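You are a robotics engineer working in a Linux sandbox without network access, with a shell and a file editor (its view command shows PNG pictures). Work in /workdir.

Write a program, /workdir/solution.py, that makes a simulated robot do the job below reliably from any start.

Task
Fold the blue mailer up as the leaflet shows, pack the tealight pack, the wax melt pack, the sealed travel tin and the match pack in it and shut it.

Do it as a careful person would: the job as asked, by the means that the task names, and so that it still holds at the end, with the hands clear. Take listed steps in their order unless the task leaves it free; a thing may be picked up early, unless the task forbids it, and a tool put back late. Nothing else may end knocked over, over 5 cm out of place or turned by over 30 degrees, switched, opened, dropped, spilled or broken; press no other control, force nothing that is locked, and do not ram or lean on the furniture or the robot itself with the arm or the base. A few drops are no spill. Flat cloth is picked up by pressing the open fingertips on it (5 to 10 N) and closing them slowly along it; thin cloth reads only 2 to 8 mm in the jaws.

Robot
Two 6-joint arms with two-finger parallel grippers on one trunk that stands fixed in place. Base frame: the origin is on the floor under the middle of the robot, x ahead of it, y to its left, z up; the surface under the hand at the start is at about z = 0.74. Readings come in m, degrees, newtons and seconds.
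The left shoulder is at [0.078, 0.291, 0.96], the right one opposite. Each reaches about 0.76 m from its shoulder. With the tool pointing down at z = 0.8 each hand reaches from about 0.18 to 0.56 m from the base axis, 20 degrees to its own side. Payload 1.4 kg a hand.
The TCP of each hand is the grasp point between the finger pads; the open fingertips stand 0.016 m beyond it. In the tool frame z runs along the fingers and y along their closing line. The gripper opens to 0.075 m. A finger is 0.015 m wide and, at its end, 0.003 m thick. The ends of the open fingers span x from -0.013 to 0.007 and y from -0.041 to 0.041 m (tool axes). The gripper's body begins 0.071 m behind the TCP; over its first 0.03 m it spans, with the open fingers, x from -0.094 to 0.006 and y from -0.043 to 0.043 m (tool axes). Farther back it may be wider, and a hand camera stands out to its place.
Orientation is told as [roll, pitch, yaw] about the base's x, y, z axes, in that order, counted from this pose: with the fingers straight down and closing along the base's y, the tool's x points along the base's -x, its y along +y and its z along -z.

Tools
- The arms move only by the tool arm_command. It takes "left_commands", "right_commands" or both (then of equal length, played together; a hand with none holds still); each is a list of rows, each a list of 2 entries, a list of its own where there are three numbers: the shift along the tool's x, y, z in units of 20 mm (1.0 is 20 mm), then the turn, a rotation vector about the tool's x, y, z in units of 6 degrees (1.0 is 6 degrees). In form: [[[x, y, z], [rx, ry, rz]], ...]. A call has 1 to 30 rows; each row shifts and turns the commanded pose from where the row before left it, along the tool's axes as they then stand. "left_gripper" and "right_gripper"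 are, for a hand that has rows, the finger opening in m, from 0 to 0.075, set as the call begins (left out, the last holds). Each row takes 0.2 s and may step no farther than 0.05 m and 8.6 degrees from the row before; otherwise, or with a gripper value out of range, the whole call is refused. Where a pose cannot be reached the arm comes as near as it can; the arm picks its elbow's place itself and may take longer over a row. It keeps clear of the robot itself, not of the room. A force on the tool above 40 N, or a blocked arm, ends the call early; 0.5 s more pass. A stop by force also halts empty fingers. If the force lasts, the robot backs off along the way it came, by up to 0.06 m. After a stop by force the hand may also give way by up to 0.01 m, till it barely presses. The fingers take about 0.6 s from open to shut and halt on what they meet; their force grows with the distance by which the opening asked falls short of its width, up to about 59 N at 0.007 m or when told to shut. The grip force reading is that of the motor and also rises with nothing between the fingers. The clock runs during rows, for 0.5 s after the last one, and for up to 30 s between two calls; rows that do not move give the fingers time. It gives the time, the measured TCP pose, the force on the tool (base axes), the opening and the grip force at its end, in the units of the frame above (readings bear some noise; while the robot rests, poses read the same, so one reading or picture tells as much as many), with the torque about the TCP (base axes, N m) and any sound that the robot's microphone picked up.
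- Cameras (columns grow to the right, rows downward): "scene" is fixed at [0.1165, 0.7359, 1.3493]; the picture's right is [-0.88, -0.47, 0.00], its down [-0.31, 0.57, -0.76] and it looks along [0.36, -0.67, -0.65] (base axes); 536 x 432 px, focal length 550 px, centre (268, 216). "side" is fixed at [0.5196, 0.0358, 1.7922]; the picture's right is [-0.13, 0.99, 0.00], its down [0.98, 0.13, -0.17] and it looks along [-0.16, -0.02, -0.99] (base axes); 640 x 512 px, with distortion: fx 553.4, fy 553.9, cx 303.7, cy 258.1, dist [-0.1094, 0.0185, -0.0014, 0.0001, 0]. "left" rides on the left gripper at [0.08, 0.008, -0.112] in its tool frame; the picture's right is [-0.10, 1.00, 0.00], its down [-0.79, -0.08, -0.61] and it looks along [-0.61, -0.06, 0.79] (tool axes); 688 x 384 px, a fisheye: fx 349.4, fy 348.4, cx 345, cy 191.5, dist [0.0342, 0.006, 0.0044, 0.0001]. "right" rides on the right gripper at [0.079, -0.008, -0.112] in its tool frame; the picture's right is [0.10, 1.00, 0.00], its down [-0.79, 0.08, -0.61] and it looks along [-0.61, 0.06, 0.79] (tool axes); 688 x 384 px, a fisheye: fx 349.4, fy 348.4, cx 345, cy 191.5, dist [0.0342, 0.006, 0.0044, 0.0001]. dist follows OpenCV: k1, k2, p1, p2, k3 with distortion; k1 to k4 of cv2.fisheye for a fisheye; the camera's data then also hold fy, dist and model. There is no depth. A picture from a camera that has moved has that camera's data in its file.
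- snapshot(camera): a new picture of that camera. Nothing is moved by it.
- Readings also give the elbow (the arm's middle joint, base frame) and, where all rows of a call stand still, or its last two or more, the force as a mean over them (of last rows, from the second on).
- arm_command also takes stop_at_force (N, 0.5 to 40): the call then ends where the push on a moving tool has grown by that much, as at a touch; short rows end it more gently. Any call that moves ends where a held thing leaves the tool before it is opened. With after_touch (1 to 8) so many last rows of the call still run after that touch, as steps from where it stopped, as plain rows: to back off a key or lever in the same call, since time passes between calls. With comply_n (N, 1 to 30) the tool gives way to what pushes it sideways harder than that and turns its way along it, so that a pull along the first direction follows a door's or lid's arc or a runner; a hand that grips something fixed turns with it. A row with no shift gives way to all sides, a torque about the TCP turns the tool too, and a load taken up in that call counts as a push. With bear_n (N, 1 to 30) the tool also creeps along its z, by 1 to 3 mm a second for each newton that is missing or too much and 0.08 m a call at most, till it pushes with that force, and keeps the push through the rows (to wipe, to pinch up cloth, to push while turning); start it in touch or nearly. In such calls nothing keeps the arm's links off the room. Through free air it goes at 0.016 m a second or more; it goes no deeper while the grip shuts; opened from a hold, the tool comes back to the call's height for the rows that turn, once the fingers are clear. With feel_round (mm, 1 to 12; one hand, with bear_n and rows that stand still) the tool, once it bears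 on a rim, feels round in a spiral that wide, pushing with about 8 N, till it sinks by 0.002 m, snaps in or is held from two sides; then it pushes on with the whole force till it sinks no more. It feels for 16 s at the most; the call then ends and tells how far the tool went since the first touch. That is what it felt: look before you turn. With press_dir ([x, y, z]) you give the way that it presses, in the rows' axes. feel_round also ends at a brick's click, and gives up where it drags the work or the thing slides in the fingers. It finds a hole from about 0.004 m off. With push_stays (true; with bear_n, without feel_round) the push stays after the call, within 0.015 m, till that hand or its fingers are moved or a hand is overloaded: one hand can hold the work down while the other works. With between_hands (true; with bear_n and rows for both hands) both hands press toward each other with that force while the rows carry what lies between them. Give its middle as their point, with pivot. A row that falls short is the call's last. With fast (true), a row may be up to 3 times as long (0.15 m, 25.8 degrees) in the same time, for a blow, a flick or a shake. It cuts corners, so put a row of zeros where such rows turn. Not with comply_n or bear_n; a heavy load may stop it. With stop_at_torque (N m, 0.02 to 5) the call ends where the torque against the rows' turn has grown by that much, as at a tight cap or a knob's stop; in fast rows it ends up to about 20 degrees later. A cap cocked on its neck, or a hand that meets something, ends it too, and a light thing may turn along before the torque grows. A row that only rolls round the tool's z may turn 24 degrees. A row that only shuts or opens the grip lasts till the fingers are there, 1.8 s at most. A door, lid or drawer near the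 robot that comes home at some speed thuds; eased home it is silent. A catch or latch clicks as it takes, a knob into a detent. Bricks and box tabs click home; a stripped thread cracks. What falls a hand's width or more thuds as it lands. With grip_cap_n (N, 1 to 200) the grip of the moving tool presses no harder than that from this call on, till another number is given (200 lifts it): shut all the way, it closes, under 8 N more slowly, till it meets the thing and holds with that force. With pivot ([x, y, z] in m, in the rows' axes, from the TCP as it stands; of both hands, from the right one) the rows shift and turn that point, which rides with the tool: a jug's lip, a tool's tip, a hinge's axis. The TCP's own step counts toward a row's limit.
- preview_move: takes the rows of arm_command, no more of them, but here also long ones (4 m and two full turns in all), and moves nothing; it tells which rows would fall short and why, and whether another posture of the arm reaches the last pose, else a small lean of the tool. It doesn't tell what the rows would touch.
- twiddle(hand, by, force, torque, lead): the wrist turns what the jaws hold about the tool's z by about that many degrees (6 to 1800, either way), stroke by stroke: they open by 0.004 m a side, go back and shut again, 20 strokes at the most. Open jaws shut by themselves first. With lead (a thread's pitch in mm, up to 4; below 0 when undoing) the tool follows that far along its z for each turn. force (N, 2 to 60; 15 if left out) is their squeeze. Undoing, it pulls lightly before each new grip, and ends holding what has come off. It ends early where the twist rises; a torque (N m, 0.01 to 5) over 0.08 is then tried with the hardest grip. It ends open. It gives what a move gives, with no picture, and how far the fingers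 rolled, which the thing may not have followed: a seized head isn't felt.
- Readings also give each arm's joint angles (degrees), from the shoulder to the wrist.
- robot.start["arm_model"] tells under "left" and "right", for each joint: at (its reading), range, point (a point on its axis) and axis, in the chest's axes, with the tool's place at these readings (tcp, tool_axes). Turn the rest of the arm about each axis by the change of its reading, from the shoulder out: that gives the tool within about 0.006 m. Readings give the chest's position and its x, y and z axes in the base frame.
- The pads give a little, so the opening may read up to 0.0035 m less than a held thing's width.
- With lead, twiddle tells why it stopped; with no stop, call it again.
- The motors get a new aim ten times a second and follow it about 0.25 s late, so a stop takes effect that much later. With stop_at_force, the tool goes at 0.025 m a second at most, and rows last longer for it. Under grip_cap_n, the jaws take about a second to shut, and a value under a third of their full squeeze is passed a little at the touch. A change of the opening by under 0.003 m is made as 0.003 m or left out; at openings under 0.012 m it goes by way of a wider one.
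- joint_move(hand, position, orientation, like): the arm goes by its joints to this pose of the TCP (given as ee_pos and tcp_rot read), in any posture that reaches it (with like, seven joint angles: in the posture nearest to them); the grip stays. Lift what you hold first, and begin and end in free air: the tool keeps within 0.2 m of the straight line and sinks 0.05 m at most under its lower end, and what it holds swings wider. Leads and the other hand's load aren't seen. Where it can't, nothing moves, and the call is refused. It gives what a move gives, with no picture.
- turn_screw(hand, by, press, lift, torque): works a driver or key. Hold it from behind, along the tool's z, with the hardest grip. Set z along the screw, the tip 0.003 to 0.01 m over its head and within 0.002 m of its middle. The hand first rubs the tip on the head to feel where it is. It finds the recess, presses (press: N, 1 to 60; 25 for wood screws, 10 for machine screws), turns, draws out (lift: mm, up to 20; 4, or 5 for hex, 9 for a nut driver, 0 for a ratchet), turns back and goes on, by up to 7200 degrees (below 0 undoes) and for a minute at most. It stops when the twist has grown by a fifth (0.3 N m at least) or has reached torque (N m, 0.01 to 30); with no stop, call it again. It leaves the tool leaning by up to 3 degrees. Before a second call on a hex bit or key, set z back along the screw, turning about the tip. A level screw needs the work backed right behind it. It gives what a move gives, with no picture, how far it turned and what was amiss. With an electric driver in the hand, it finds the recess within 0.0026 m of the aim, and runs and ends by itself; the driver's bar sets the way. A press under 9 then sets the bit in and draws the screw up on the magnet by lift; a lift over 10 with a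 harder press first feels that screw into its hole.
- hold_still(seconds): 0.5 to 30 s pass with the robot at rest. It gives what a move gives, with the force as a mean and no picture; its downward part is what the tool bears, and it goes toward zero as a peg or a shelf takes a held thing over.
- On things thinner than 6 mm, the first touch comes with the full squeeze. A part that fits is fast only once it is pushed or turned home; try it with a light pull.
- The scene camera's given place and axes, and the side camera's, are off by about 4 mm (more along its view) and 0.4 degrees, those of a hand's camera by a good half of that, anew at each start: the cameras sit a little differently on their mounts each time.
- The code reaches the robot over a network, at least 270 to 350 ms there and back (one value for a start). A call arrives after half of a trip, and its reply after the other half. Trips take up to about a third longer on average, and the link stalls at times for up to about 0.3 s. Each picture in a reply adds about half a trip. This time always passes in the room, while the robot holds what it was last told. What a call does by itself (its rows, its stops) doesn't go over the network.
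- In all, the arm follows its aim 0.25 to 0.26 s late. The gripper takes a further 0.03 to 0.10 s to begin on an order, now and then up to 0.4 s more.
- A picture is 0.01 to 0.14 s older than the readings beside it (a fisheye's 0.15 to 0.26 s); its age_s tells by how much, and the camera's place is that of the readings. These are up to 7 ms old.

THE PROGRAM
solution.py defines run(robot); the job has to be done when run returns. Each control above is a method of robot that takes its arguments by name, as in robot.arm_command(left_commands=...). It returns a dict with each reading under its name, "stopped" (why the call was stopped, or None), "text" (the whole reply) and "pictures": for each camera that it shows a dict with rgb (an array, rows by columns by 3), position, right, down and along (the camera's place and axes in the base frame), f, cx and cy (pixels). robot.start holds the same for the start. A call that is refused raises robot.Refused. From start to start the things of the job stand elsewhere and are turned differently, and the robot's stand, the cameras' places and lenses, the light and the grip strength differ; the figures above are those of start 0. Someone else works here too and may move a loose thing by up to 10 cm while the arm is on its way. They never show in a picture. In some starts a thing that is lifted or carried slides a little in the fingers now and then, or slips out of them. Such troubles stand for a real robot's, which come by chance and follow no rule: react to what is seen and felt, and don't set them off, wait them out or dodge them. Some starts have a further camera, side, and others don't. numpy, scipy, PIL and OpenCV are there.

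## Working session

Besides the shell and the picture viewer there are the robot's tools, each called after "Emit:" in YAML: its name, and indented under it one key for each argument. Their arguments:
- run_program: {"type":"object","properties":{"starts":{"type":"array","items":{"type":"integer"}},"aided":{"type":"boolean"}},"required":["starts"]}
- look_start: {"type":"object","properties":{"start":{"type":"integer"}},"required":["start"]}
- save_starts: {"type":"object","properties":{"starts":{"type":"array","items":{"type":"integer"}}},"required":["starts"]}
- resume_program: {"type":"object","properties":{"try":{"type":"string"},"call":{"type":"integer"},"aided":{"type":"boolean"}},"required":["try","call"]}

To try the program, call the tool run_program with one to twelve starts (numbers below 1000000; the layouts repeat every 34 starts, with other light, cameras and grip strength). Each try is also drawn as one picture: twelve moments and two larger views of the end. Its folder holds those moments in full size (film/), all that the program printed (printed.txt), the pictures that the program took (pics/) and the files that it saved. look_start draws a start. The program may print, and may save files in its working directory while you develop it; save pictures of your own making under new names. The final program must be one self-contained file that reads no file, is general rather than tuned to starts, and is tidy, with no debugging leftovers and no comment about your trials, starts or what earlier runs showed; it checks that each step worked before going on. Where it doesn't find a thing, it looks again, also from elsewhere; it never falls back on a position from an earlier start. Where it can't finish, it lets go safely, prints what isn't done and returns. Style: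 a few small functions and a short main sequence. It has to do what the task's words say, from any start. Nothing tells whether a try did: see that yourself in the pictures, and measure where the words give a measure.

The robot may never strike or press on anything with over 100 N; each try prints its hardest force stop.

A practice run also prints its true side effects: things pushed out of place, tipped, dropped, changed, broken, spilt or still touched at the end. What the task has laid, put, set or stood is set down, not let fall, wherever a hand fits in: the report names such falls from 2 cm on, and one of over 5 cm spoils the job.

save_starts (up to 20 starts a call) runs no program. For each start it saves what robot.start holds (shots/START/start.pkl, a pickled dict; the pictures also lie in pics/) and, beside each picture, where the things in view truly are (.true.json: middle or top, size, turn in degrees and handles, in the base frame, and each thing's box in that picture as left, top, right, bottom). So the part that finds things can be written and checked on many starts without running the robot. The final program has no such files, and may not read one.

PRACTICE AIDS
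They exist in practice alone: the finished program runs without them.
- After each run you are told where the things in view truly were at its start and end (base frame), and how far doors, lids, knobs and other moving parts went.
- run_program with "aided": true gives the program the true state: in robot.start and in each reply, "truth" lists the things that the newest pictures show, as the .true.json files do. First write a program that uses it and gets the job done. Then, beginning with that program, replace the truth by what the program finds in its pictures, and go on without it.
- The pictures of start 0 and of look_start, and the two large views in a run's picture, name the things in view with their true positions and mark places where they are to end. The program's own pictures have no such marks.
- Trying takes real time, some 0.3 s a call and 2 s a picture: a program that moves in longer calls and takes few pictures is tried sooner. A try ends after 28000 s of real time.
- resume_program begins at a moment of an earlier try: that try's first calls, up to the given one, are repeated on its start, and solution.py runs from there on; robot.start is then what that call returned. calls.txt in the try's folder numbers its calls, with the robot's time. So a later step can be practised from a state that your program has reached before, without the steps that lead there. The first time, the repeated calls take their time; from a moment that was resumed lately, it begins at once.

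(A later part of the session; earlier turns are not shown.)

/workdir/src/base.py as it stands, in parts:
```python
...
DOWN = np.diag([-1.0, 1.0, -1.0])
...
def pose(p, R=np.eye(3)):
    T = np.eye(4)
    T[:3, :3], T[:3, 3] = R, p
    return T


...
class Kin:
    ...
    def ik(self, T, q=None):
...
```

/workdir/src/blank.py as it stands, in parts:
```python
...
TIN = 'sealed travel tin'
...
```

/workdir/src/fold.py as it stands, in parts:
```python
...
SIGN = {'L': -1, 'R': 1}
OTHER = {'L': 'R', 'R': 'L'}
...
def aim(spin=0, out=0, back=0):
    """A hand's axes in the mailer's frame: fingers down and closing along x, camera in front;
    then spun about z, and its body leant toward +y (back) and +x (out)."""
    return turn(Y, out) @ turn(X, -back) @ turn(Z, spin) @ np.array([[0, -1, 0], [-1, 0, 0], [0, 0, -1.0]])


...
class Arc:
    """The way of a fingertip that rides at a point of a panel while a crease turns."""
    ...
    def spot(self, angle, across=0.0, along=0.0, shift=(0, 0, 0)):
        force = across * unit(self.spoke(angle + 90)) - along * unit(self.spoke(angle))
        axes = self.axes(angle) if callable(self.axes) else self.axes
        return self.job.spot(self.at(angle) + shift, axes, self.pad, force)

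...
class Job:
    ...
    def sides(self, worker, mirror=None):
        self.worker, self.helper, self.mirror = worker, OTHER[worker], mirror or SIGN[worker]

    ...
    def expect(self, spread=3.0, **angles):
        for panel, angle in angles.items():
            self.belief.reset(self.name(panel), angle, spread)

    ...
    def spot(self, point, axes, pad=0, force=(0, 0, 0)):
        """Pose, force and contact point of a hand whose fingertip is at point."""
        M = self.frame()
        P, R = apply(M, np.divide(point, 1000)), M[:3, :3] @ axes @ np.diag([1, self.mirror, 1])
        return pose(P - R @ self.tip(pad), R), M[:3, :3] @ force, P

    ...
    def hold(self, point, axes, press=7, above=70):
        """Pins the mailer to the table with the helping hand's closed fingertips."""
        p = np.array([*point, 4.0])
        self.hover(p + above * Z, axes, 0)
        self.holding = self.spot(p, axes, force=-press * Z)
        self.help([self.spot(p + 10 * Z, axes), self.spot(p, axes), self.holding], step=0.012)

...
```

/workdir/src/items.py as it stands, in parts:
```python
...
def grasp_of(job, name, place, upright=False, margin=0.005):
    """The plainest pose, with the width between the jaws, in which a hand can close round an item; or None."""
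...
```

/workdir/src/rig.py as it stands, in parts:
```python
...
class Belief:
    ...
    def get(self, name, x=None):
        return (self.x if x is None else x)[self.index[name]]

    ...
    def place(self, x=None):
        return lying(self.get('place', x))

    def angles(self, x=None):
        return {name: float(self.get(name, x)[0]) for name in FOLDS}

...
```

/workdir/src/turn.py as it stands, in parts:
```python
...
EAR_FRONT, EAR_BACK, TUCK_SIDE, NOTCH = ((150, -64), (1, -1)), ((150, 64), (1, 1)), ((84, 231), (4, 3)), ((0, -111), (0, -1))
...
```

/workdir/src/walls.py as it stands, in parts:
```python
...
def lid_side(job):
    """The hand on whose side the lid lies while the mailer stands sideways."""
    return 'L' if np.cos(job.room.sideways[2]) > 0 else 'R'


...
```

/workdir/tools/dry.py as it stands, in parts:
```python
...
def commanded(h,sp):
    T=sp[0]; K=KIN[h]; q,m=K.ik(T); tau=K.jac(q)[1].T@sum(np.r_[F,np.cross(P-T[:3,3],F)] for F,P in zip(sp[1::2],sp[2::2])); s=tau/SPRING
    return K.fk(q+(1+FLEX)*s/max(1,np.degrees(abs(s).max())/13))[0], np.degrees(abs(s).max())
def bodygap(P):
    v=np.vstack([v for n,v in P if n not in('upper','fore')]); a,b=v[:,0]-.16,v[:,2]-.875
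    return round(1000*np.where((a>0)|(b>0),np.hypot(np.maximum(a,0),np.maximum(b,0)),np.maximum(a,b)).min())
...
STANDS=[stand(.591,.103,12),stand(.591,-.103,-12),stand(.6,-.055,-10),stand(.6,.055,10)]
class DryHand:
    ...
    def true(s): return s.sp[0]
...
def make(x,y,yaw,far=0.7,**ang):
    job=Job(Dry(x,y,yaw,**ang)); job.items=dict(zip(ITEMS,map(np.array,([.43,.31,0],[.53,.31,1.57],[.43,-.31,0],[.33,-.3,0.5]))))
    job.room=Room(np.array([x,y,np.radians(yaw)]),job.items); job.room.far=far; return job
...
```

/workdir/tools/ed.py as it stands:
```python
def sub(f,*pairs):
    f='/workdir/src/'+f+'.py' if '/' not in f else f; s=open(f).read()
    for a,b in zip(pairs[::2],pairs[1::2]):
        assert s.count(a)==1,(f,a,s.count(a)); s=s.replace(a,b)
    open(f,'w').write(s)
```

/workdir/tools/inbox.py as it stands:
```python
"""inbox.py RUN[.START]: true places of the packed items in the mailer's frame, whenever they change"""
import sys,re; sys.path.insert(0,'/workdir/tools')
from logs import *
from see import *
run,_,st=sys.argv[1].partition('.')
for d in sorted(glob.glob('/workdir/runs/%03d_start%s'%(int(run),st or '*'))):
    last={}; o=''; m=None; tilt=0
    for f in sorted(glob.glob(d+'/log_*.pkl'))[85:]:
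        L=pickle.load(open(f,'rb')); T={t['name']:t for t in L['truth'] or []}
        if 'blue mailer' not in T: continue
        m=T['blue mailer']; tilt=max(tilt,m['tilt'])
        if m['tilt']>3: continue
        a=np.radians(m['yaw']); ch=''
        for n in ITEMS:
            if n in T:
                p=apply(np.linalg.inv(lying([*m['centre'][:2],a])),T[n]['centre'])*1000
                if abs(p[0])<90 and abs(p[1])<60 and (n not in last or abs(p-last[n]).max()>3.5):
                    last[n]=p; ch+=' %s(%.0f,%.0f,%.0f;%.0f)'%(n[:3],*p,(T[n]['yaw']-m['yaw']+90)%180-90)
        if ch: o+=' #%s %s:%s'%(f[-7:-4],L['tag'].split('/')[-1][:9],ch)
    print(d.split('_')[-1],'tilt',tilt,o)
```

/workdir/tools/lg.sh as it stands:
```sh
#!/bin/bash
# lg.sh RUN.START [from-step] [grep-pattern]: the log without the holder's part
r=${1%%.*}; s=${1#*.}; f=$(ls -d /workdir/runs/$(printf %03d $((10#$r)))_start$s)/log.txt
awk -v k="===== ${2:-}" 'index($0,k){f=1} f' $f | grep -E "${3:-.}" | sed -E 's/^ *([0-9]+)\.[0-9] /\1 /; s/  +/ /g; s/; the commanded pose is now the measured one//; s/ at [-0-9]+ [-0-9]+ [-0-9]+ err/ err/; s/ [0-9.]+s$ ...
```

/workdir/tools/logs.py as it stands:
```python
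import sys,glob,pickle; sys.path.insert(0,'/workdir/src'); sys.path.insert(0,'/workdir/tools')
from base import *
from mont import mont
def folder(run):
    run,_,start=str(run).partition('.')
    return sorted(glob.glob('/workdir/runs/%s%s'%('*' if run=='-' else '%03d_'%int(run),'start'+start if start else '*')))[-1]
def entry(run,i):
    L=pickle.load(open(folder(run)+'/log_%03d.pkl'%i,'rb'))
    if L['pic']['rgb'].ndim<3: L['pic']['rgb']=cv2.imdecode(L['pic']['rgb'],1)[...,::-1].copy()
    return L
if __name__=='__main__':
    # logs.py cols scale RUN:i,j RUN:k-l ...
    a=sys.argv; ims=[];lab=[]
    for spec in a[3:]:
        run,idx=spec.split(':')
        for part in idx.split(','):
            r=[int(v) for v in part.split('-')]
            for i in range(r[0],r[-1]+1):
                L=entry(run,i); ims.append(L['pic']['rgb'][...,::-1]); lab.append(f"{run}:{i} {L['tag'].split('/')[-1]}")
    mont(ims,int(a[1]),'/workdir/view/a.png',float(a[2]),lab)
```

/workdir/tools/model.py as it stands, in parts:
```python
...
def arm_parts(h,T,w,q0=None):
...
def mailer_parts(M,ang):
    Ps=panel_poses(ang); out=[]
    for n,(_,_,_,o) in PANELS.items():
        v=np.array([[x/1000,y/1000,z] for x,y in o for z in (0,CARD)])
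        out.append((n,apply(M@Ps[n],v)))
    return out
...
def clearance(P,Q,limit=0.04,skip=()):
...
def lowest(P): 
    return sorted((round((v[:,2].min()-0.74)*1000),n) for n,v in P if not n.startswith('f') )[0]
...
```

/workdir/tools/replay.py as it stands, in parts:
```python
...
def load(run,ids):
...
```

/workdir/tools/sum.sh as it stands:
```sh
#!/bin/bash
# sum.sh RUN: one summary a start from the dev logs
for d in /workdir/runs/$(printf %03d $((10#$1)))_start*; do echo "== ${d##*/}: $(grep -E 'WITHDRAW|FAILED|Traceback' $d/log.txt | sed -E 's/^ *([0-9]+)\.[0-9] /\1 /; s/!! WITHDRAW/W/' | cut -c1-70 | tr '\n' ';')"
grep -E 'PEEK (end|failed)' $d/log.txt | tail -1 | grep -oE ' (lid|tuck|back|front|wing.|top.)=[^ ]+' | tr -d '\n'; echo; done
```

```bash
cd /workdir; for r in runs/071_start* runs/069_start*; do echo -n "$r "; grep -m1 'LOOK.*push_front_wall\|LOOK hold/hover.*TILT' $r/log.txt | grep -oE 'at [-0-9]+ [-0-9]+ [-0-9]+ err [-0-9]+ [-0-9]+ [-0-9]+'; done
cat > /tmp/d17.py <<'E'
import sys; sys.path.insert(0,'/workdir/tools')
from dry import *
import itertools
def ev(p,hx,hy,sp,ho,hb,press=21,x=68,wo=16,ws=8):
    job=make(*p,back=86,lid=2,bearR=-15,bearL=-15); job.sides(OTHER[lid_side(job)], -SIGN[lid_side(job)])
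    r={}
    def note(k,v): r[k]=min(r.get(k,99),v)
    for a,f in ((20,0),(110,5.5),(130,6),(147,11)):
        job.expect(front=a-3); G=mailer_parts(job.belief.place(),job.belief.angles())
        arc=Arc(job,'front',(x,-105,-2),lambda a: aim(np.interp(a, (20, 80), (-90, -82)), np.interp(a, (20, 80), (0, 16)), -45))
        W=arc.spot(a,f,2*(a>130)); T,F,P=job.spot((hx,hy,4),aim(sp,ho,hb),force=-press*Z); H=(T,F-0.5*W[1]*(1,1,0),P)
        Pw,_,m=arm_parts(job.worker,W[0],0); Ph,_,m2=arm_parts(job.helper,H[0],0); cw,s1=commanded(job.worker,W); ch,s2=commanded(job.helper,H)
        Cw,Ch=arm_parts(job.worker,cw,0)[0],arm_parts(job.helper,ch,0)[0]
        note('ik',min(m,m2)); note('spring',-s2); note('LR',(clearance(Pw,Ph,.06)+[(60,)])[0][0]); note('cmd',(clearance(Cw,Ch,.06)+[(60,)])[0][0])
        note('body',bodygap(Ch)); note('wbody',bodygap(Cw))
        note('lid',min([30]+[d for d,a_,b in clearance(Ph,G,.03) if b in('lid','tuck','back')])); note('wing',min([30]+[d for d,a_,b in clearance(Ph,G,.03) if b[:4]=='wing']))
    return {k:round(v) for k,v in r.items()}
if __name__=='__main__':
  for p in ((0.318,0.06,188),(0.335,0.06,188),(0.355,0.06,188),(0.393,0.052,189)):
    print(p)
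    for c in ((-20,22,-105,-12,-6),(-20,21,-97,-17,-7),(-20,21,-97,-12,-7),(-20,21,-97,-8,-7),(-20,21,-100,-5,-7),(-10,21,-97,-12,-7)):
        print('  ',c,ev(p,*c))
E
python3 /tmp/d17.py
```

```text
runs/071_start0 at 381 -40 349 err 4 1 0
runs/071_start10 at 392 70 192 err -4 -3 -0
runs/071_start14 at 399 -52 -6 err -10 -1 0
runs/071_start16 at 343 49 189 err -4 0 -0
runs/071_start17 at 401 56 186 err -6 -2 -0
runs/071_start18 at 319 -52 -8 err -7 -2 0
runs/071_start24 at 393 -47 353 err -6 -1 -0
runs/071_start29 at 381 47 192 err -1 3 -0
runs/071_start30 at 371 -44 -9 err -0 -1 0
runs/071_start31 at 388 -52 351 err -2 -3 1
runs/071_start32 at 394 -52 356 err -0 -4 0
runs/071_start33 at 399 47 187 err 1 3 -1
runs/069_start1 at 393 52 189 err 1 3 1
runs/069_start15 at 392 -49 354 err 1 -1 -0
runs/069_start17 at 398 64 188 err -5 -0 -1
runs/069_start19 at 399 47 186 err -5 3 0
runs/069_start20 at 396 60 188 err -3 6 0
runs/069_start21 at 398 -42 -5 err -3 -3 -0
runs/069_start22 at 397 -51 -6 err -4 -1 -0
runs/069_start23 at 400 -48 -6 err -6 -5 -1
runs/069_start25 at 401 -52 351 err -9 -2 1
runs/069_start27 at 400 50 187 err 1 4 0
runs/069_start28 at 398 47 187 err -2 -1 -0
runs/069_start7 at 396 53 186 err -8 6 0
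(0.318, 0.06, 188)
   (-20, 22, -105, -12, -6) {'ik': 41, 'spring': -6, 'LR': 32, 'cmd': 29, 'body': 2, 'wbody': 94, 'lid': 5, 'wing': 12}
   (-20, 21, -97, -17, -7) {'ik': 41, 'spring': -6, 'LR': 37, 'cmd': 38, 'body': -16, 'wbody': 94, 'lid': 7, 'wing': 28}
   (-20, 21, -97, -12, -7) {'ik': 41, 'spring': -6, 'LR': 27, 'cmd': 27, 'body': -2, 'wbody': 94, 'lid': 7, 'wing': 27}
   (-20, 21, -97, -8, -7) {'ik': 41, 'spring': -7, 'LR': 20, 'cmd': 16, 'body': 10, 'wbody': 94, 'lid': 7, 'wing': 26}
   (-20, 21, -100, -5, -7) {'ik': 37, 'spring': -8, 'LR': 16, 'cmd': 6, 'body': 20, 'wbody': 94, 'lid': 8, 'wing': 22}
   (-10, 21, -97, -12, -7) {'ik': 41, 'spring': -6, 'LR': 18, 'cmd': 18, 'body': 7, 'wbody': 94, 'lid': 7, 'wing': 24}
(0.335, 0.06, 188)
   (-20, 22, -105, -12, -6) {'ik': 41, 'spring': -6, 'LR': 32, 'cmd': 29, 'body': 18, 'wbody': 99, 'lid': 5, 'wing': 12}
   (-20, 21, -97, -17, -7) {'ik': 41, 'spring': -6, 'LR': 37, 'cmd': 37, 'body': 0, 'wbody': 99, 'lid': 7, 'wing': 28}
   (-20, 21, -97, -12, -7) {'ik': 41, 'spring': -6, 'LR': 27, 'cmd': 27, 'body': 14, 'wbody': 99, 'lid': 7, 'wing': 27}
   (-20, 21, -97, -8, -7) {'ik': 40, 'spring': -7, 'LR': 20, 'cmd': 15, 'body': 25, 'wbody': 99, 'lid': 7, 'wing': 26}
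   (-20, 21, -100, -5, -7) {'ik': 36, 'spring': -8, 'LR': 16, 'cmd': 5, 'body': 36, 'wbody': 99, 'lid': 8, 'wing': 22}
   (-10, 21, -97, -12, -7) {'ik': 41, 'spring': -6, 'LR': 18, 'cmd': 18, 'body': 23, 'wbody': 99, 'lid': 7, 'wing': 24}
(0.355, 0.06, 188)
   (-20, 22, -105, -12, -6) {'ik': 41, 'spring': -6, 'LR': 32, 'cmd': 28, 'body': 36, 'wbody': 99, 'lid': 5, 'wing': 12}
   (-20, 21, -97, -17, -7) {'ik': 41, 'spring': -6, 'LR': 37, 'cmd': 37, 'body': 18, 'wbody': 99, 'lid': 7, 'wing': 28}
   (-20, 21, -97, -12, -7) {'ik': 41, 'spring': -6, 'LR': 27, 'cmd': 27, 'body': 32, 'wbody': 99, 'lid': 7, 'wing': 27}
   (-20, 21, -97, -8, -7) {'ik': 37, 'spring': -6, 'LR': 20, 'cmd': 15, 'body': 44, 'wbody': 99, 'lid': 7, 'wing': 26}
   (-20, 21, -100, -5, -7) {'ik': 33, 'spring': -8, 'LR': 16, 'cmd': 3, 'body': 54, 'wbody': 99, 'lid': 8, 'wing': 22}
   (-10, 21, -97, -12, -7) {'ik': 41, 'spring': -6, 'LR': 18, 'cmd': 18, 'body': 41, 'wbody': 99, 'lid': 7, 'wing': 24}
(0.393, 0.052, 189)
   (-20, 22, -105, -12, -6) {'ik': 41, 'spring': -7, 'LR': 32, 'cmd': 27, 'body': 72, 'wbody': 99, 'lid': 5, 'wing': 12}
   (-20, 21, -97, -17, -7) {'ik': 41, 'spring': -7, 'LR': 37, 'cmd': 36, 'body': 53, 'wbody': 99, 'lid': 7, 'wing': 28}
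   (-20, 21, -97, -12, -7) {'ik': 40, 'spring': -7, 'LR': 27, 'cmd': 27, 'body': 67, 'wbody': 99, 'lid': 7, 'wing': 27}
   (-20, 21, -97, -8, -7) {'ik': 34, 'spring': -7, 'LR': 20, 'cmd': 11, 'body': 80, 'wbody': 99, 'lid': 7, 'wing': 26}
   (-20, 21, -100, -5, -7) {'ik': 29, 'spring': -7, 'LR': 16, 'cmd': 0, 'body': 91, 'wbody': 99, 'lid': 8, 'wing': 22}
   (-10, 21, -97, -12, -7) {'ik': 39, 'spring': -7, 'LR': 18, 'cmd': 17, 'body': 77, 'wbody': 99, 'lid': 7, 'wing': 24}
```

```bash
cd /workdir; cat > /tmp/d18.py <<'E'
import sys; sys.path.insert(0,'/workdir/tools')
from dry import *
import itertools
def ev(p,hx,hy,sp,ho,hb,press=21,x=68,wo=16,ws=8):
    job=make(*p,back=86,lid=2,bearR=-15,bearL=-15); job.sides(OTHER[lid_side(job)], -SIGN[lid_side(job)])
    r={}
    def note(k,v): r[k]=min(r.get(k,99),v)
    for a,f in ((110,5.5),(147,11)):
        job.expect(front=a-3); G=mailer_parts(job.belief.place(),job.belief.angles())
        arc=Arc(job,'front',(x,-105,-2),lambda a: aim(-90+ws, wo, -45))
        W=arc.spot(a,f,2*(a>130)); T,F,P=job.spot((hx,hy,4),aim(sp,ho,hb),force=-press*Z); H=(T,F-0.5*W[1]*(1,1,0),P)
        Pw,_,m=arm_parts(job.worker,W[0],0); Ph,_,m2=arm_parts(job.helper,H[0],0); cw,s1=commanded(job.worker,W); ch,s2=commanded(job.helper,H)
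        Cw,Ch=arm_parts(job.worker,cw,0)[0],arm_parts(job.helper,ch,0)[0]
        note('ik',min(m,m2)); note('LR',(clearance(Pw,Ph,.06)+[(60,)])[0][0]); note('cmd',(clearance(Cw,Ch,.06)+[(60,)])[0][0])
        note('body',bodygap(Ch)); note('stand',(clearance(Pw,STANDS,.04)+[(40,)])[0][0]); note('low',lowest(Pw)[0])
        note('lid',min([30]+[d for d,a_,b in clearance(Ph,G,.03) if b in('lid','tuck','back')])); note('wing',min([30]+[d for d,a_,b in clearance(Ph,G,.03) if b[:4]=='wing']))
        note('ear',min([30]+[d for d,a_,b in clearance(Pw,G,.03) if b[:4]=='fear']))
    return {k:round(v) for k,v in r.items()}
if __name__=='__main__':
  p=(0.315,0.055,188)
  for c in ((-20,21,-97,-8,-7,21,68,16),(-20,21,-97,-8,-7,21,68,24),(-20,21,-97,-8,-7,21,68,30),(-20,21,-97,-6,-7,21,68,30),(-20,21,-97,-6,-7,21,72,28),(-30,21,-97,-3,-7,21,68,28),(-30,21,-97,-3,-7,21,68,22),(-10,21,-97,-10,-7,21,68,28),(0,21,-97,-14,-7,21,68,28),(-20,21,-110,-10,-7,21,68,24),(-20,21,-85,-8,-7,21,68,24),(-20,21,-97,-8,-7,21,68,24,0),(-20,21,-97,-8,-7,21,68,24,16)):
        print('  ',c,ev(p,*c))
E
python3 /tmp/d18.py; grep -h -A0 'leaflet\|stand' runs/071_start18/printed.txt | head; python3 - <<'E'
import json,glob
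for s in range(34):
    f=glob.glob('/workdir/shots/%d/pics/*scene.true.json'%s)+glob.glob('/workdir/shots/%d/*scene.true.json'%s)
    if f:
        T=json.load(open(f[0])); T=T if isinstance(T,list) else T.get('things',T)
        print(s,[(t['name'][:8],[round(v,3) for v in t.get('centre',t.get('top',[0,0]))[:2]],t.get('yaw')) for t in T if 'leaf' in t['name'] or 'stand' in t['name'] or t['name']=='blue mailer'])
E
```

```text
   (-20, 21, -97, -8, -7, 21, 68, 16) {'ik': 41, 'LR': 20, 'cmd': 16, 'body': 7, 'stand': 40, 'low': 39, 'lid': 7, 'wing': 26, 'ear': 5}
   (-20, 21, -97, -8, -7, 21, 68, 24) {'ik': 38, 'LR': 28, 'cmd': 16, 'body': 7, 'stand': 40, 'low': 24, 'lid': 7, 'wing': 26, 'ear': 4}
   (-20, 21, -97, -8, -7, 21, 68, 30) {'ik': 36, 'LR': 33, 'cmd': 16, 'body': 7, 'stand': 40, 'low': 13, 'lid': 7, 'wing': 26, 'ear': 3}
   (-20, 21, -97, -6, -7, 21, 68, 30) {'ik': 36, 'LR': 29, 'cmd': 11, 'body': 13, 'stand': 40, 'low': 13, 'lid': 7, 'wing': 23, 'ear': 3}
   (-20, 21, -97, -6, -7, 21, 72, 28) {'ik': 37, 'LR': 31, 'cmd': 15, 'body': 13, 'stand': 40, 'low': 16, 'lid': 7, 'wing': 23, 'ear': 1}
   (-30, 21, -97, -3, -7, 21, 68, 28) {'ik': 37, 'LR': 29, 'cmd': 12, 'body': 12, 'stand': 40, 'low': 16, 'lid': 8, 'wing': 26, 'ear': 3}
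   (-30, 21, -97, -3, -7, 21, 68, 22) {'ik': 38, 'LR': 26, 'cmd': 12, 'body': 12, 'stand': 40, 'low': 27, 'lid': 8, 'wing': 26, 'ear': 4}
   (-10, 21, -97, -10, -7, 21, 68, 28) {'ik': 37, 'LR': 27, 'cmd': 13, 'body': 10, 'stand': 40, 'low': 16, 'lid': 7, 'wing': 22, 'ear': 3}
   (0, 21, -97, -14, -7, 21, 68, 28) {'ik': 37, 'LR': 26, 'cmd': 15, 'body': 8, 'stand': 40, 'low': 16, 'lid': 7, 'wing': 22, 'ear': 3}
   (-20, 21, -110, -10, -7, 21, 68, 24) {'ik': 38, 'LR': 36, 'cmd': 20, 'body': 8, 'stand': 40, 'low': 24, 'lid': 9, 'wing': 6, 'ear': 4}
   (-20, 21, -85, -8, -7, 21, 68, 24) {'ik': 38, 'LR': 31, 'cmd': 12, 'body': 4, 'stand': 40, 'low': 24, 'lid': 0, 'wing': 25, 'ear': 4}
   (-20, 21, -97, -8, -7, 21, 68, 24, 0) {'ik': 38, 'LR': 31, 'cmd': 16, 'body': 7, 'stand': 40, 'low': 17, 'lid': 7, 'wing': 26, 'ear': 4}
   (-20, 21, -97, -8, -7, 21, 68, 24, 16) {'ik': 38, 'LR': 25, 'cmd': 17, 'body': 7, 'stand': 40, 'low': 32, 'lid': 7, 'wing': 26, 'ear': 3}
0 [('blue mai', [0.363, 0.011], -43.0)]
1 [('blue mai', [0.404, 0.16], 165.0)]
2 [('blue mai', [0.312, -0.066], -109.0)]
3 [('blue mai', [0.454, -0.006], -91.0)]
4 [('blue mai', [0.426, 0.05], -88.0)]
5 [('blue mai', [0.448, 0.083], -98.0)]
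6 [('blue mai', [0.387, 0.045], 32.0)]
7 [('blue mai', [0.429, 0.11], -119.0)]
8 [('blue mai', [0.379, 0.016], 151.0)]
9 [('blue mai', [0.388, -0.082], -102.0)]
10 [('blue mai', [0.482, 0.005], -178.0)]
11 [('blue mai', [0.422, -0.116], -1.0)]
12 [('blue mai', [0.402, -0.084], -104.0)]
13 [('blue mai', [0.372, -0.021], -80.0)]
14 [('blue mai', [0.435, -0.082], 2.0)]
15 [('blue mai', [0.332, 0.031], -70.0)]
16 [('blue mai', [0.335, 0.03], -164.0)]
17 [('blue mai', [0.467, 0.113], 143.0)]
18 [('blue mai', [0.344, 0.045], 42.0)]
19 [('blue mai', [0.397, 0.087], -106.0)]
20 [('blue mai', [0.376, -0.058], -92.0)]
21 [('blue mai', [0.433, -0.039], 24.0)]
22 [('blue mai', [0.482, -0.111], 40.0)]
23 [('blue mai', [0.432, -0.011], -21.0)]
24 [('blue mai', [0.361, 0.126], -79.0)]
25 [('blue mai', [0.457, 0.11], -88.0)]
26 [('blue mai', [0.469, -0.128], -142.0)]
27 [('blue mai', [0.465, -0.037], -107.0)]
28 [('blue mai', [0.436, 0.157], -96.0)]
29 [('blue mai', [0.316, 0.024], -106.0)]
30 [('blue mai', [0.452, 0.168], 84.0)]
31 [('blue mai', [0.341, -0.089], -69.0)]
32 [('blue mai', [0.421, 0.066], -76.0)]
33 [('blue mai', [0.382, -0.031], -95.0)]
```

```bash
cd /workdir; ls shots/18 shots/18/* | head -20; python3 - <<'E'
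import cv2,glob,numpy as np
ims=[]
for s in (18,16,30,8,6,2):
    f=sorted(glob.glob('/workdir/shots/%d/**/*scene.png'%s,recursive=True))[0]; im=cv2.imread(f); cv2.putText(im,str(s),(5,25),0,0.9,(0,0,255),2); ims.append(im)
cv2.imwrite('/workdir/view/a.png',np.vstack([np.hstack(ims[:3]),np.hstack(ims[3:])]))
E
```

```text
shots/18/start.pkl

shots/18:
pics
start.pkl

shots/18/pics:
000_left.json
000_left.png
000_left.true.json
000_right.json
000_right.png
000_right.true.json
000_scene.json
000_scene.png
000_scene.true.json
000_side.json
000_side.png
000_side.true.json
```

View /workdir/view/a.png

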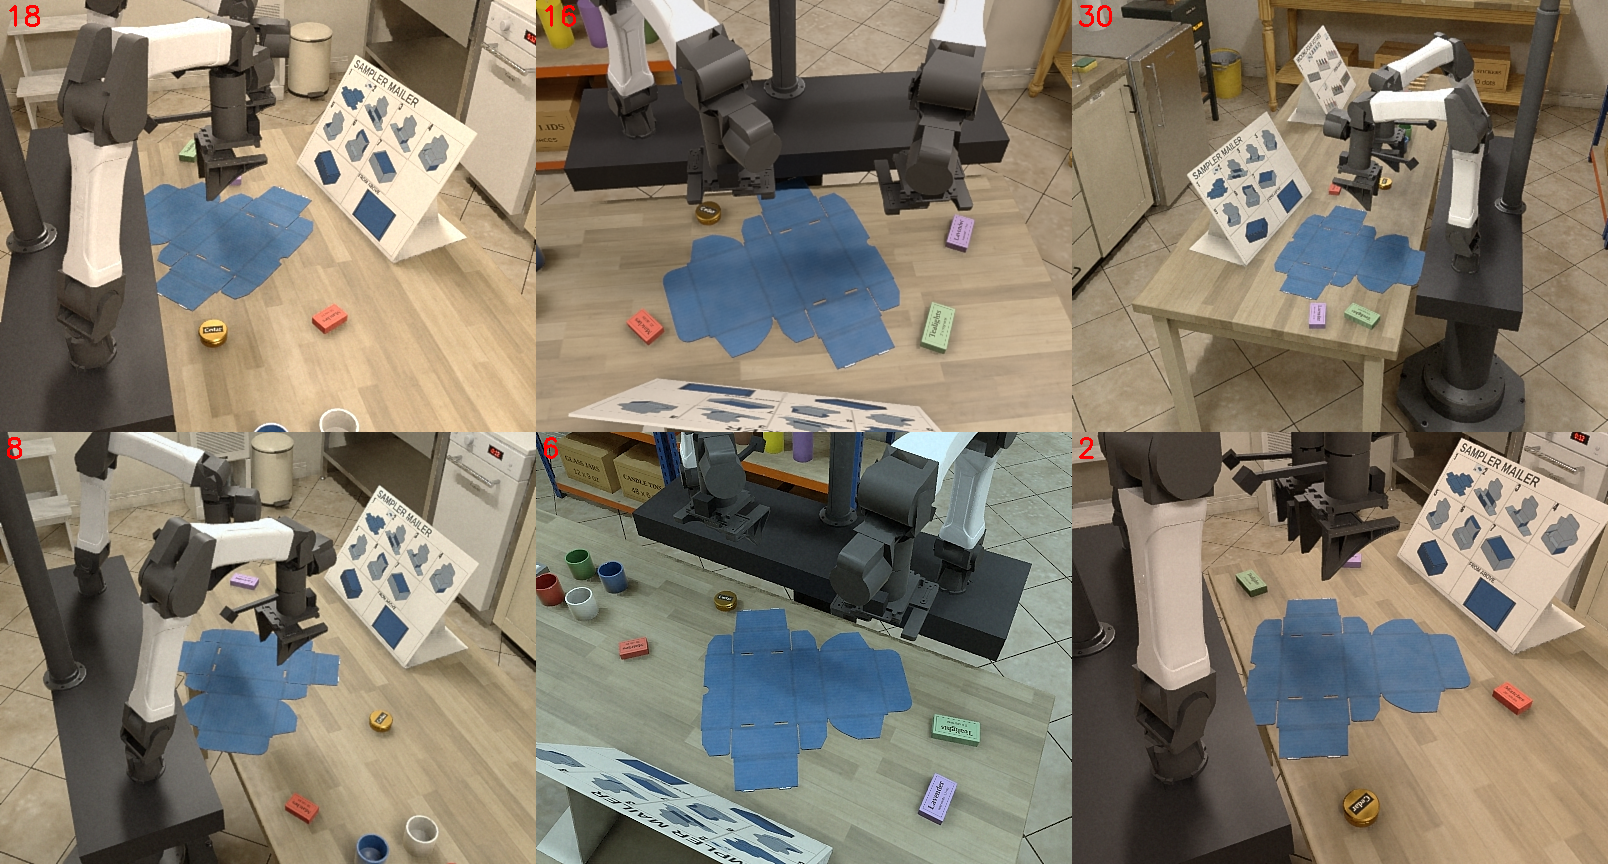

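```bash
cd /workdir; python3 - <<'E'
import sys; sys.path.insert(0,'tools')
from ed import sub
sub('walls',"    job.hold((-20, 21), aim(-97, -17, -7), 18, above=90)\n","    job.hold((-20, 21), aim(-97, np.interp(job.belief.get('place')[0], (0.335, 0.365), (-12, -17)), -7), 18, above=90)\n")
sub('turn',"spots[:, 0].min() - 0.02), rim[:, 0].max() + 0.008","spots[:, 0].min() - 0.02), max(rim[:, 0].max() + 0.008, LEAST_DEPTH)",
 "EAR_FRONT, EAR_BACK, TUCK_SIDE, NOTCH =","LEAST_DEPTH = 0.56\nEAR_FRONT, EAR_BACK, TUCK_SIDE, NOTCH =")
E
cat src/items.py; W=220 tools/lg.sh 71.17 lay_out | head -40
```

```text
from fold import *

SIDE = {'tealight pack': 'L', 'wax melt pack': 'L', TIN: 'R', 'match pack': 'R'}
LOOKOUTS = (0.29, 0.28, 2), (0.45, 0.27, -5), (0.33, 0.42, 4), (0.26, 0.16, 14), (0.5, 0.4, -14), (0.42, 0.1, -10)
SOFT_GRIP = 12


def note_items(job, views, names, limit=0.04):
    """Notes where those of the items lie that show clearly. Gives their names."""
    pics, seen = [view(job.belief.x) for _, view in views], []
    for name in names:
        fits = [fit for pic in pics for fit in find_item(pic, name, job.items.get(name))]
        if fits and min(fit[0] for fit in fits) < limit:
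            job.items[name] = min(fits, key=lambda fit: fit[0])[1]
            seen.append(name)
    return seen


def seek_items(job, names):
    """Looks for the items from one lookout after another."""
    missing = list(names)
    for x, y, pitch in LOOKOUTS:
        if not missing:
            return
        sides = sorted({SIDE[name] for name in missing})
        goals = {s: pose([x, -SIGN[s] * y, 0.93], turn(Y, pitch) @ DOWN) for s in sides}
        if job.clearances(goals.values()).min() < 0.025:
            continue
        job.fly(goals, 75)
        for side in sides:
            seen = note_items(job, [job.rig.view(NAME[side])], [name for name in missing if SIDE[name] == side])
            missing = [name for name in missing if name not in seen]
    seen = missing and note_items(job, [job.rig.view(camera) for camera in (*job.rig.fixed, 'left', 'right')], missing, 0.07)
    if len(seen) < len(missing):
        raise Failed('the %s is nowhere to be seen' % next(name for name in missing if name not in seen))


def grasp_of(job, name, place, upright=False, margin=0.005):
    """The plainest pose, with the width between the jaws, in which a hand can close round an item; or None."""
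    side, (length, width, _) = SIDE[name], ITEMS[name]
    skews = (0, 30, -30, 60, -60, 90) if name == TIN else (0,) if upright else (0, 15, -15, 28, -28) + (90, 75, 105) * (length < 60)
    leans = [(0, 0)] if upright else [(a, b) for a in (0, -12, 12, -24, 24, -36, -45) for b in (0, -9, 9)]
    options = [(skew, *lean) for skew in skews for lean in leans]
    options.sort(key=lambda o: abs(o[1]) + 3 * abs(o[2]) + (name != TIN) * 1.5 * min(abs(o[0]), 10 + abs(o[0] - 90)))
    for skew, lean, tilt in options:
        spin = (SIGN[side] * np.degrees(place[2] * (name != TIN)) + 30 * (name == TIN) + skew + 60) % 180 - 60
        R = turn(Z, SIGN[side] * spin) @ turn(Y, lean) @ turn(X, tilt) @ DOWN
        T = pose(np.array([*place[:2], TABLE + 0.011 + 0.0004 * abs(tilt)]) - 0.008 * R[:, 2], R)
        way = T, T @ pose(-0.07 * Z)
        if job.room.admits(T) and all(map(job.rig.hands[side].reaches, way)) and job.clearances(way).min() > margin:
            return T, length if skew > 60 else width / np.cos(np.radians(skew * (name != TIN)))


def come_over(job, name, upright):
    """Brings a hand over an item till its camera shows it lying under the jaws. Gives the grasp."""
    side = SIDE[name]
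    for limit in (0.05, 0.05, 0.06, 0.08, 0.1, 0.12):
        before = job.items[name]
        grasp = grasp_of(job, name, before, upright)
        if grasp is None:
            return None
        job.fly({side: grasp[0] @ pose(-0.07 * Z)}, 75)
        if not note_items(job, [job.rig.view(NAME[side])], [name], limit):
            seek_items(job, [name])
        elif np.linalg.norm(job.items[name][:2] - before[:2]) < 0.02:
            return grasp_of(job, name, job.items[name], upright)
    raise Failed('the %s does not come into view under the hand' % name)


def pick(job, name, upright=False):
    """Takes an item with a light grip. Gives its pose in the hand, or None if there is no way to grasp it."""
    side = SIDE[name]
    for _ in range(4):
        grasp = come_over(job, name, upright)
        if grasp is None:
            return None
        T, width = grasp
        job.rig.move(**{side: [T @ pose(-0.03 * Z), T]}, grip={side: min(75, width + 26)}, step=0.015, wait=1)
        if apart(job.rig.hands[side].true(), T)[0] < 0.012:
            job.rig.move(**{side: T}, grip={side: 0}, grip_cap_n=SOFT_GRIP, wait=7)
            held = np.linalg.inv(job.rig.hands[side].true()) @ lying(job.items[name])
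            held[1, 3] = -0.0105 * held[1, 2]
            if holds(job, name):
                job.carried = name, T
                return held
            job.rig.move(**{side: T}, grip={side: 75}, grip_cap_n=200, wait=2)
        job.rig.move(**{side: T @ pose(-0.07 * Z)})
    raise Failed('the %s does not come into the jaws' % name)


def holds(job, name):
    return ITEMS[name][1] - 6 < job.rig.hands[SIDE[name]].opening() < 62


def set_down(job, name, T):
    """Lowers the held item till it stands. Tells whether it has got down as far as T."""
    job.rig.move(**{SIDE[name]: [raised(T, 8), (T, -2.5 * Z, T[:3, 3])]}, step=0.008, wait=1)
    return job.rig.hands[SIDE[name]].true()[2, 3] - T[2, 3] < 0.01


def ease_grip(job, name, T):
    side, job.carried = SIDE[name], None
    job.rig.move(**{side: T}, grip={side: min(75, max(job.rig.hands[side].opening(), ITEMS[name][1] - 2) + 9)}, grip_cap_n=200, wait=3)


def put_back(job):
    """After a mishap: sets an item that is still in the jaws down where it was taken from."""
    if job.carried and holds(job, job.carried[0]):
        name, T = job.carried
        side, now = SIDE[name], job.rig.hands[SIDE[name]].true()
        job.rig.move(**{side: raised(now, max(0, 1000 * (TABLE + 0.1 - now[2, 3])))}, step=0.012)
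        job.fly({side: raised(T, 40)})
        set_down(job, name, T)
        ease_grip(job, name, T)


def footprint(name, place):
    return apply(lying(place), item_points(name))[::2, :2]


def gap(points, others):
    return np.linalg.norm(points[:, None] - others[None], axis=2).min()


def free_spots(job, name, busy):
    """Places for an item, clear of the busy points and of the other items, the handiest first."""
    room, side = job.room, -SIGN[SIDE[name]]
    edge = room.left if side > 0 else room.right
    others = np.vstack([footprint(other, place) for other, place in job.items.items() if other != name])
    spots = [np.array([x, edge - side * inward, yaw]) for x in np.arange(max(0.27, room.near + 0.045), 0.6, 0.02)
             for inward in np.arange(0, 0.16, 0.02) for yaw in (0, 0.5, -0.5, 1.0, -1.0, 1.57)]
    for spot in sorted(spots, key=lambda p: np.hypot(p[0] - 0.43, p[1] - side * 0.33) + 0.02 * abs(p[2])):
        outline = footprint(name, spot)
        if gap(outline, others) > 0.035 and not in_the_way(outline, busy) and grasp_of(job, name, spot, True, 0.03):
            yield spot


def in_the_way(outline, busy):
    return (np.linalg.norm(outline[:, None] - busy[None, :, :2], axis=2) < busy[:, 2]).any()


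def put_aside(job, name, busy):
    """Moves an item to a free spot on its side of the table."""
    side, hand = SIDE[name], job.rig.hands[SIDE[name]]
    held = None if next(free_spots(job, name, busy), None) is None else pick(job, name)
    if held is None:
        return
    start = goal = hand.true()
    for _ in range(3):
        job.rig.move(**{side: raised(goal, 40)})
        goals = (lying(spot + [0, 0, half]) @ np.linalg.inv(held) for spot in free_spots(job, name, busy) for half in (0, np.pi))
        goal = next((T for T in goals if -60 < spin_of(side, T) < 120 and all(map(hand.reaches, (T, raised(T, 40), T @ pose(-0.07 * Z))))), start)
        job.fly({side: raised(goal, 40)})
        if not holds(job, name) or set_down(job, name, goal):
            break
        busy = np.vstack([busy, (*goal[:2, 3], 0.05)])
    if holds(job, name):
        job.items[name] = place_of(goal @ held)
        ease_grip(job, name, goal)
    job.rig.move(**{side: goal @ pose(-0.07 * Z)}, grip_cap_n=200)
    job.rig.send({}, grip={side: 75}, wait=2)
    if name not in note_items(job, [job.rig.view(NAME[side])], [other for other in ITEMS if SIDE[other] == side and other not in job.packed], 0.04):
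        seek_items(job, [name])


def spin_of(side, T):
    """How far a hand's camera is turned from the robot toward that hand's own side."""
    return SIGN[side] * np.degrees(np.arctan2(-T[0, 1], T[1, 1]))


def place_of(T):
    return np.array([T[0, 3], T[1, 3], np.arctan2(T[1, 0], T[0, 0])])


def clear_table(job, busy):
    """Puts aside the items that lie in the way; busy holds discs (x, y, radius)."""
    for _ in range(3):
        for name in sorted(ITEMS, key=lambda name: -abs(job.items[name][1])):
            if in_the_way(footprint(name, job.items[name]), busy):
                put_aside(job, name, busy)
                job.park(SIDE[name])
47 c33 ===== lay_out
50 c34 fly | R -237 255 75 e -3 2 2 F 0.4 -0.1 -0.5 w75.0
50 c35 #19 ITEM come_over | match 507 -230 160 err -3 -2 0
53 c36 pick | R -238 254 8 e -2 2 4 F 0.1 -0.4 -1.5 w61.9
57 c37 pick | R -237 254 5 e -1 2 1 F 0.2 -0.0 -0.3 w34.9
58 c38 put_aside | R -235 255 39 e 2 1 -5 F -0.1 0.2 1.8 w34.9
60 c39 fly | R -211 359 42 e 3 -3 -2 F -0.4 -0.2 0.7 w34.9
62 c40 set_down | R -213 361 4 e 1 -1 -1 F 0.1 0.0 -1.9 w34.9
64 c41 ease_grip | R -213 362 5 e 1 -0 -0 F -0.1 0.0 0.1 w43.9
66 c42 put_aside | R -212 363 69 e 1 1 -6 F -0.1 0.1 2.5 w43.9
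67 c44 #20 ITEM put_aside | sealed 523 -133 26 err -6 -6 88 | match 424 -304 -0 err -3 -4 1
70 c45 fly | R -117 468 175 e -4 0 0 F 0.2 0.0 -0.6 w75.0
74 c46 fly | R -196 163 74 e -4 -2 0 F 0.2 0.3 0.1 w75.0
74 c47 #21 ITEM come_over | sealed 526 -128 13 err -3 -1 75
74 c48 !! pick right hand out of reach, approached as far as the arm can: row 6 (row 6: joint 4 at its end (1 is at the shoulder); short by 0.002 m and 6.0 degrees)
76 c48 !! WITHDRAW a hand could not get to its place
76 c49 #22 PEEK failed err -0 0 0
76 c50 !! withdraw right hand out of reach, approached as far as the arm can: row 16 (row 16: joint 6 at its end (1 is at the shoulder); short by 0.003 m and 6.0 degrees)
82 c52 !! withdraw right hand out of reach, approached as far as the arm can: row 8 (row 8: joint 4, 6 at its end (1 is at the shoulder); short by 0.013 m and 0.0 degrees)
88 c55 !! withdraw left hand out of reach, approached as far as the arm can: row 8 (row 8: joint 4 at its end (1 is at the shoulder); short by 0.01 m and 0.0 degrees)
90 c55 joint_move
94 c57 fly | L 278 -61 126 e -2 2 -48 F 0.4 0.4 41.2 w75.0
94 c57 joint_move
96 c62 #26 LOOK regain n1241 ag0.97 err -1 0 0
102 c63 fly | R -187 171 75 e -1 1 3 F 0.3 0.3 -0.5 w75.0
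102 c64 #27 ITEM come_over | sealed 527 -126 -2 err -2 1 60
105 c65 pick | R -192 159 7 e 0 3 3 F -0.1 -0.3 -0.9 w75.0
109 c66 pick | R -193 156 7 e -1 -0 3 F 0.1 -0.1 -0.8 w49.6
110 c67 put_aside | R -192 158 39 e 1 2 -7 F 0.2 0.4 2.1 w49.6
112 c68 fly | R -293 303 40 e 2 1 -7 F 0.3 -0.2 2.0 w49.6
115 c69 set_down | R -291 304 5 e 5 3 -1 F -0.2 -0.4 -2.4 w49.6
117 c70 ease_grip | R -294 301 8 e 1 0 1 F -0.2 -0.1 -0.5 w58.6
118 c71 put_aside | R -287 316 69 e 2 1 -6 F 0.3 0.0 1.9 w58.6
120 c73 #28 ITEM put_aside | sealed 518 -305 7 err -2 -3 68 | match unseen (in view at [0.427, -0.3, 0.748])
123 c74 fly | R -114 466 175 e 0 -2 -0 F -0.1 0.3 0.0 w75.0
124 c75 fly | L 280 -62 174 e 0 0 -1 F -0.2 0.1 0.8 w75.0 | R -114 466 174 e -0 -2 -0 F -0.1 0.3 0.2 w75.0
128 c76 lead_blank | L -158 -74 64 e 2 -1 4 F -0.4 -0.0 -1.0 w0.0 | R 95 238 61 e -0 -2 1 F -0.1 0.2 -0.7 w0.0
128 c79 #31 LOOK lead_blank n707 ag0.99 err -1 -0 0
134 c80 lead_blank | L -154 -72 3 e -4 -8 3 F 3.8 3.9 -2.8 w0.0 | R 90 234 2 e 6 3 2 F -2.9 -3.0 -4.9 w0.0
137 c81 lead_blank | L -120 -68 4 e -8 4 4 F 4.2 2.7 -3.5 w0.0 | R 31 260 0 e 11 -20 0 F -4.6 -0.1 -3.7 w0.0
```

```bash
cd /workdir; tools/sum.sh 71; python3 tools/inbox.py 71
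```

```text
== 071_start0: 
 front=91(89) back=89(91) lid=91(91) tuck=81(?) topL=80(80) wingL=90(?) topR=80(86) wingR=90(91)
== 071_start10: 
 front=91(89) back=90(91) lid=91(91) tuck=83(88) topL=80(80) wingL=90(?) topR=80(80) wingR=90(91)
== 071_start14: 
 front=91(89) back=89(91) lid=106(91) tuck=80(89) topL=80(80) wingL=90(?) topR=80(81) wingR=89(91)
== 071_start16: 
 front=93(89) back=89(91) lid=94(91) tuck=82(?) topL=80(81) wingL=90(?) topR=80(80) wingR=90(?)
== 071_start17: 76 c48 W a hand could not get to its place;
 front=92(89) back=89(91) lid=94(91) tuck=82(88) topL=80(80) wingL=90(?) topR=80(81) wingR=90(91)
== 071_start18: 251 c137 W a hand could not get to its place;299 c163 W a hand could not get to its place;349 c189 W a hand could not get to its place;400 c215 W a hand could not get to its place;422 c226 FAILED a hand could not get to its place;
 front=21(22) back=78(?) wingR=-3(?)
== 071_start24: 
 front=92(89) back=89(91) lid=93(91) tuck=82(?) topL=80(80) wingL=90(?) topR=80(81) wingR=90(?)
== 071_start29: 
 front=91(89) back=89(91) lid=87(91) tuck=80(88) topL=80(80) wingL=90(?) topR=80(81) wingR=83(?)
== 071_start30: 
 front=91(89) back=89(91) lid=87(91) tuck=81(?) topL=80(80) wingL=90(92) topR=80(81) wingR=90(92)
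== 071_start31: 
 front=91(89) back=89(91) lid=106(91) tuck=80(88) topL=80(80) wingL=87(?) topR=80(81) wingR=87(91)
== 071_start32: 
 front=92(89) back=89(91) lid=95(91) tuck=80(88) topL=80(80) wingL=90(?) topR=80(80) wingR=90(92)
== 071_start33: 
 front=92(89) back=90(91) lid=92(91) tuck=82(88) topL=80(80) wingL=90(?) topR=80(81) wingR=90(92)
start0 tilt 9  #107 lower_int: tea(-15,13,89;0) #109 in_mailer: tea(-30,31,12;-1) #111 lower_int: wax(-20,-10,90;0) #113 in_mailer: tea(-29,35,12;-2) wax(-31,-17,12;-1) #115 lower_int: sea(26,5,86;12) #117 in_mailer: sea(43,26,13;15) #119 lower_int: mat(24,-11,87;0) #121 in_mailer: sea(44,31,13;14) mat(37,-25,11;0)
start10 tilt 12  #100 lower_int: tea(-14,9,88;2) #102 in_mailer: tea(-15,22,12;-5) #104 lower_int: wax(-17,-14,87;-5) #106 in_mailer: wax(-28,-21,12;-5) #108 lower_int: sea(27,5,91;9) #110 in_mailer: sea(47,23,24;11) #112 lower_int: mat(31,-13,87;-1) #114 in_mailer: sea(55,32,13;7) mat(46,-25,11;2)
start14 tilt 12  #105 lower_int: tea(-12,7,88;0) #107 in_mailer: tea(-25,27,12;-2) #111 lower_int: wax(-14,-11,87;-2) #113 in_mailer: wax(-25,-22,12;0) #117 lower_int: sea(27,6,92;62) #119 in_mailer: sea(42,24,13;64) #121 lower_int: mat(29,-12,90;0) #123 in_mailer: sea(42,28,13;64) mat(40,-21,20;0) #133 fold_wing: tea(-25,31,12;-1) #152 shut_lid: mat(42,-22,11;-1)
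start16 tilt 11  #106 lower_int: tea(-16,7,89;1) #108 in_mailer: tea(-29,28,12;-1) #110 lower_int: wax(-17,-9,88;-1) #112 in_mailer: tea(-28,35,12;0) wax(-31,-19,12;-1) #114 lower_int: sea(30,3,90;25) #116 in_mailer: sea(46,27,13;29) #118 lower_int: mat(31,-12,88;0) #120 in_mailer: sea(47,32,13;29) mat(41,-23,11;0)
start17 tilt 12  #115 lower_int: tea(-17,12,89;0) #117 in_mailer: tea(-28,27,12;-3) #121 lower_int: wax(-22,-11,86;-3) #123 in_mailer: wax(-34,-19,12;-2) #125 lower_int: sea(25,-0,86;85) #127 in_mailer: sea(44,27,13;89) #129 lower_int: mat(28,-10,88;0) #131 in_mailer: tea(-28,31,12;-2) sea(43,33,13;88) mat(40,-21,11;1) #157 fold_wing: mat(39,-25,12;-1) #166 shut_lid: wax(-33,-23,12;-2)
start18 tilt 0 
start24 tilt 12  #102 lower_int: tea(-16,12,87;0) #104 in_mailer: tea(-29,32,12;-2) #108 lower_int: wax(-23,-10,86;-1) #110 in_mailer: wax(-33,-19,12;-1) #112 lower_int: sea(25,-3,91;76) #114 in_mailer: sea(38,23,13;79) #116 lower_int: mat(24,-13,91;0) #118 in_mailer: sea(37,31,13;80) mat(36,-24,11;1)
start29 tilt 12  #106 lower_int: tea(-14,7,88;0) #108 in_mailer: tea(-27,26,12;-1) #110 lower_int: wax(-17,-13,87;-2) #112 in_mailer: tea(-28,31,12;-1) wax(-27,-21,12;-1) #114 lower_int: sea(28,7,90;-72) #116 in_mailer: sea(42,29,13;-72) #118 lower_int: mat(26,-12,89;-1) #120 in_mailer: sea(42,32,13;-71) mat(39,-25,11;1)
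start30 tilt 8  #112 lower_int: tea(-15,13,94;1) #114 in_mailer: tea(-31,29,12;-1) #116 lower_int: wax(-20,-9,93;-1) #118 in_mailer: tea(-31,35,12;-1) wax(-33,-18,12;-1) #120 lower_int: sea(27,5,87;45) #122 in_mailer: sea(41,27,13;48) #124 lower_int: mat(27,-12,86;-1) #126 in_mailer: sea(41,30,13;49) mat(39,-26,11;0)
start31 tilt 8  #103 lower_int: tea(-14,8,89;-1) #105 in_mailer: tea(-29,28,12;-2) #107 lower_int: wax(-19,-11,89;-2) #109 in_mailer: tea(-28,35,12;-2) wax(-30,-19,12;-2) #111 lower_int: sea(25,2,83;66) #113 in_mailer: sea(42,23,13;67) #117 lower_int: mat(25,-14,83;0) #119 in_mailer: sea(42,32,13;68) mat(39,-25,11;0)
start32 tilt 11  #103 lower_int: tea(-13,8,88;0) #105 in_mailer: tea(-27,29,12;-1) #109 lower_int: wax(-19,-10,88;-1) #111 in_mailer: wax(-28,-18,12;-1) #115 lower_int: sea(28,8,89;60) #117 in_mailer: sea(42,23,13;66) #119 lower_int: mat(25,-12,89;0) #121 in_mailer: tea(-26,34,12;-1) sea(43,29,13;66) mat(39,-22,20;-1) #131 fold_wing: mat(38,-23,12;-1) #141 fold_wing: sea(41,33,13;67)
start33 tilt 11  #109 lower_int: tea(-15,10,87;0) #111 in_mailer: tea(-28,28,12;0) #113 lower_int: wax(-15,-8,88;0) #115 in_mailer: tea(-29,32,12;0) wax(-28,-19,12;-1) #118 lower_int: sea(27,4,90;-46) #120 in_mailer: sea(43,27,13;-46) #124 lower_int: mat(27,-11,90;0) #126 in_mailer: sea(42,33,13;-45) mat(38,-23,11;-1)
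```

```bash
cd /workdir; grep -n -A3 '^ *4[678]\b' runs/071_start17/calls.txt | cut -c1-900 | head -20; cat > /tmp/d19.py <<'E'
import sys; sys.path.insert(0,'/workdir/tools')
from dry import *
job=make(0.467,0.113,143,far=0.68)
for p in ((.523,-.133),(.526,-.128),(.527,-.126)):
    T,w=grasp_of(job,TIN,np.array([*p,0])); K=KIN['R']
    print(p,np.round(Rot.from_matrix(T[:3,:3]@DOWN).as_euler('xyz',degrees=True)),[ (np.round(np.degrees(K.ik(A)[0])),round(K.ik(A)[1])) for A in (T,T@pose(-0.07*Z))])
print(np.degrees(K.lo),np.degrees(K.hi))
E
python3 /tmp/d19.py
```

```text
46:46 74.0 s arm_command
47:47 74.4 s snapshot
48:48 76.8 s arm_command
49-49 77.2 s snapshot
50-50 81.4 s arm_command
51-51 82.9 s arm_command
(0.523, -0.133) [ 0.  0. 90.] [(array([ 25.,  68.,  50.,  62.,  90., -65.]), 26), (array([ 25.,  64.,  42.,  74.,  90., -65.]), 14)]
(0.526, -0.128) [  0.   0. -60.] [(array([15., 67., 52., 61., 90., 75.]), 27), (array([15., 62., 44., 73., 90., 75.]), 15)]
(0.527, -0.126) [  0.   0. -60.] [(array([16., 67., 51., 62., 90., 76.]), 26), (array([16., 63., 43., 74., 90., 76.]), 14)]
[-148.  -88.    2.  -88.    2. -118.] [173. 118. 175.  88. 178. 118.]
```

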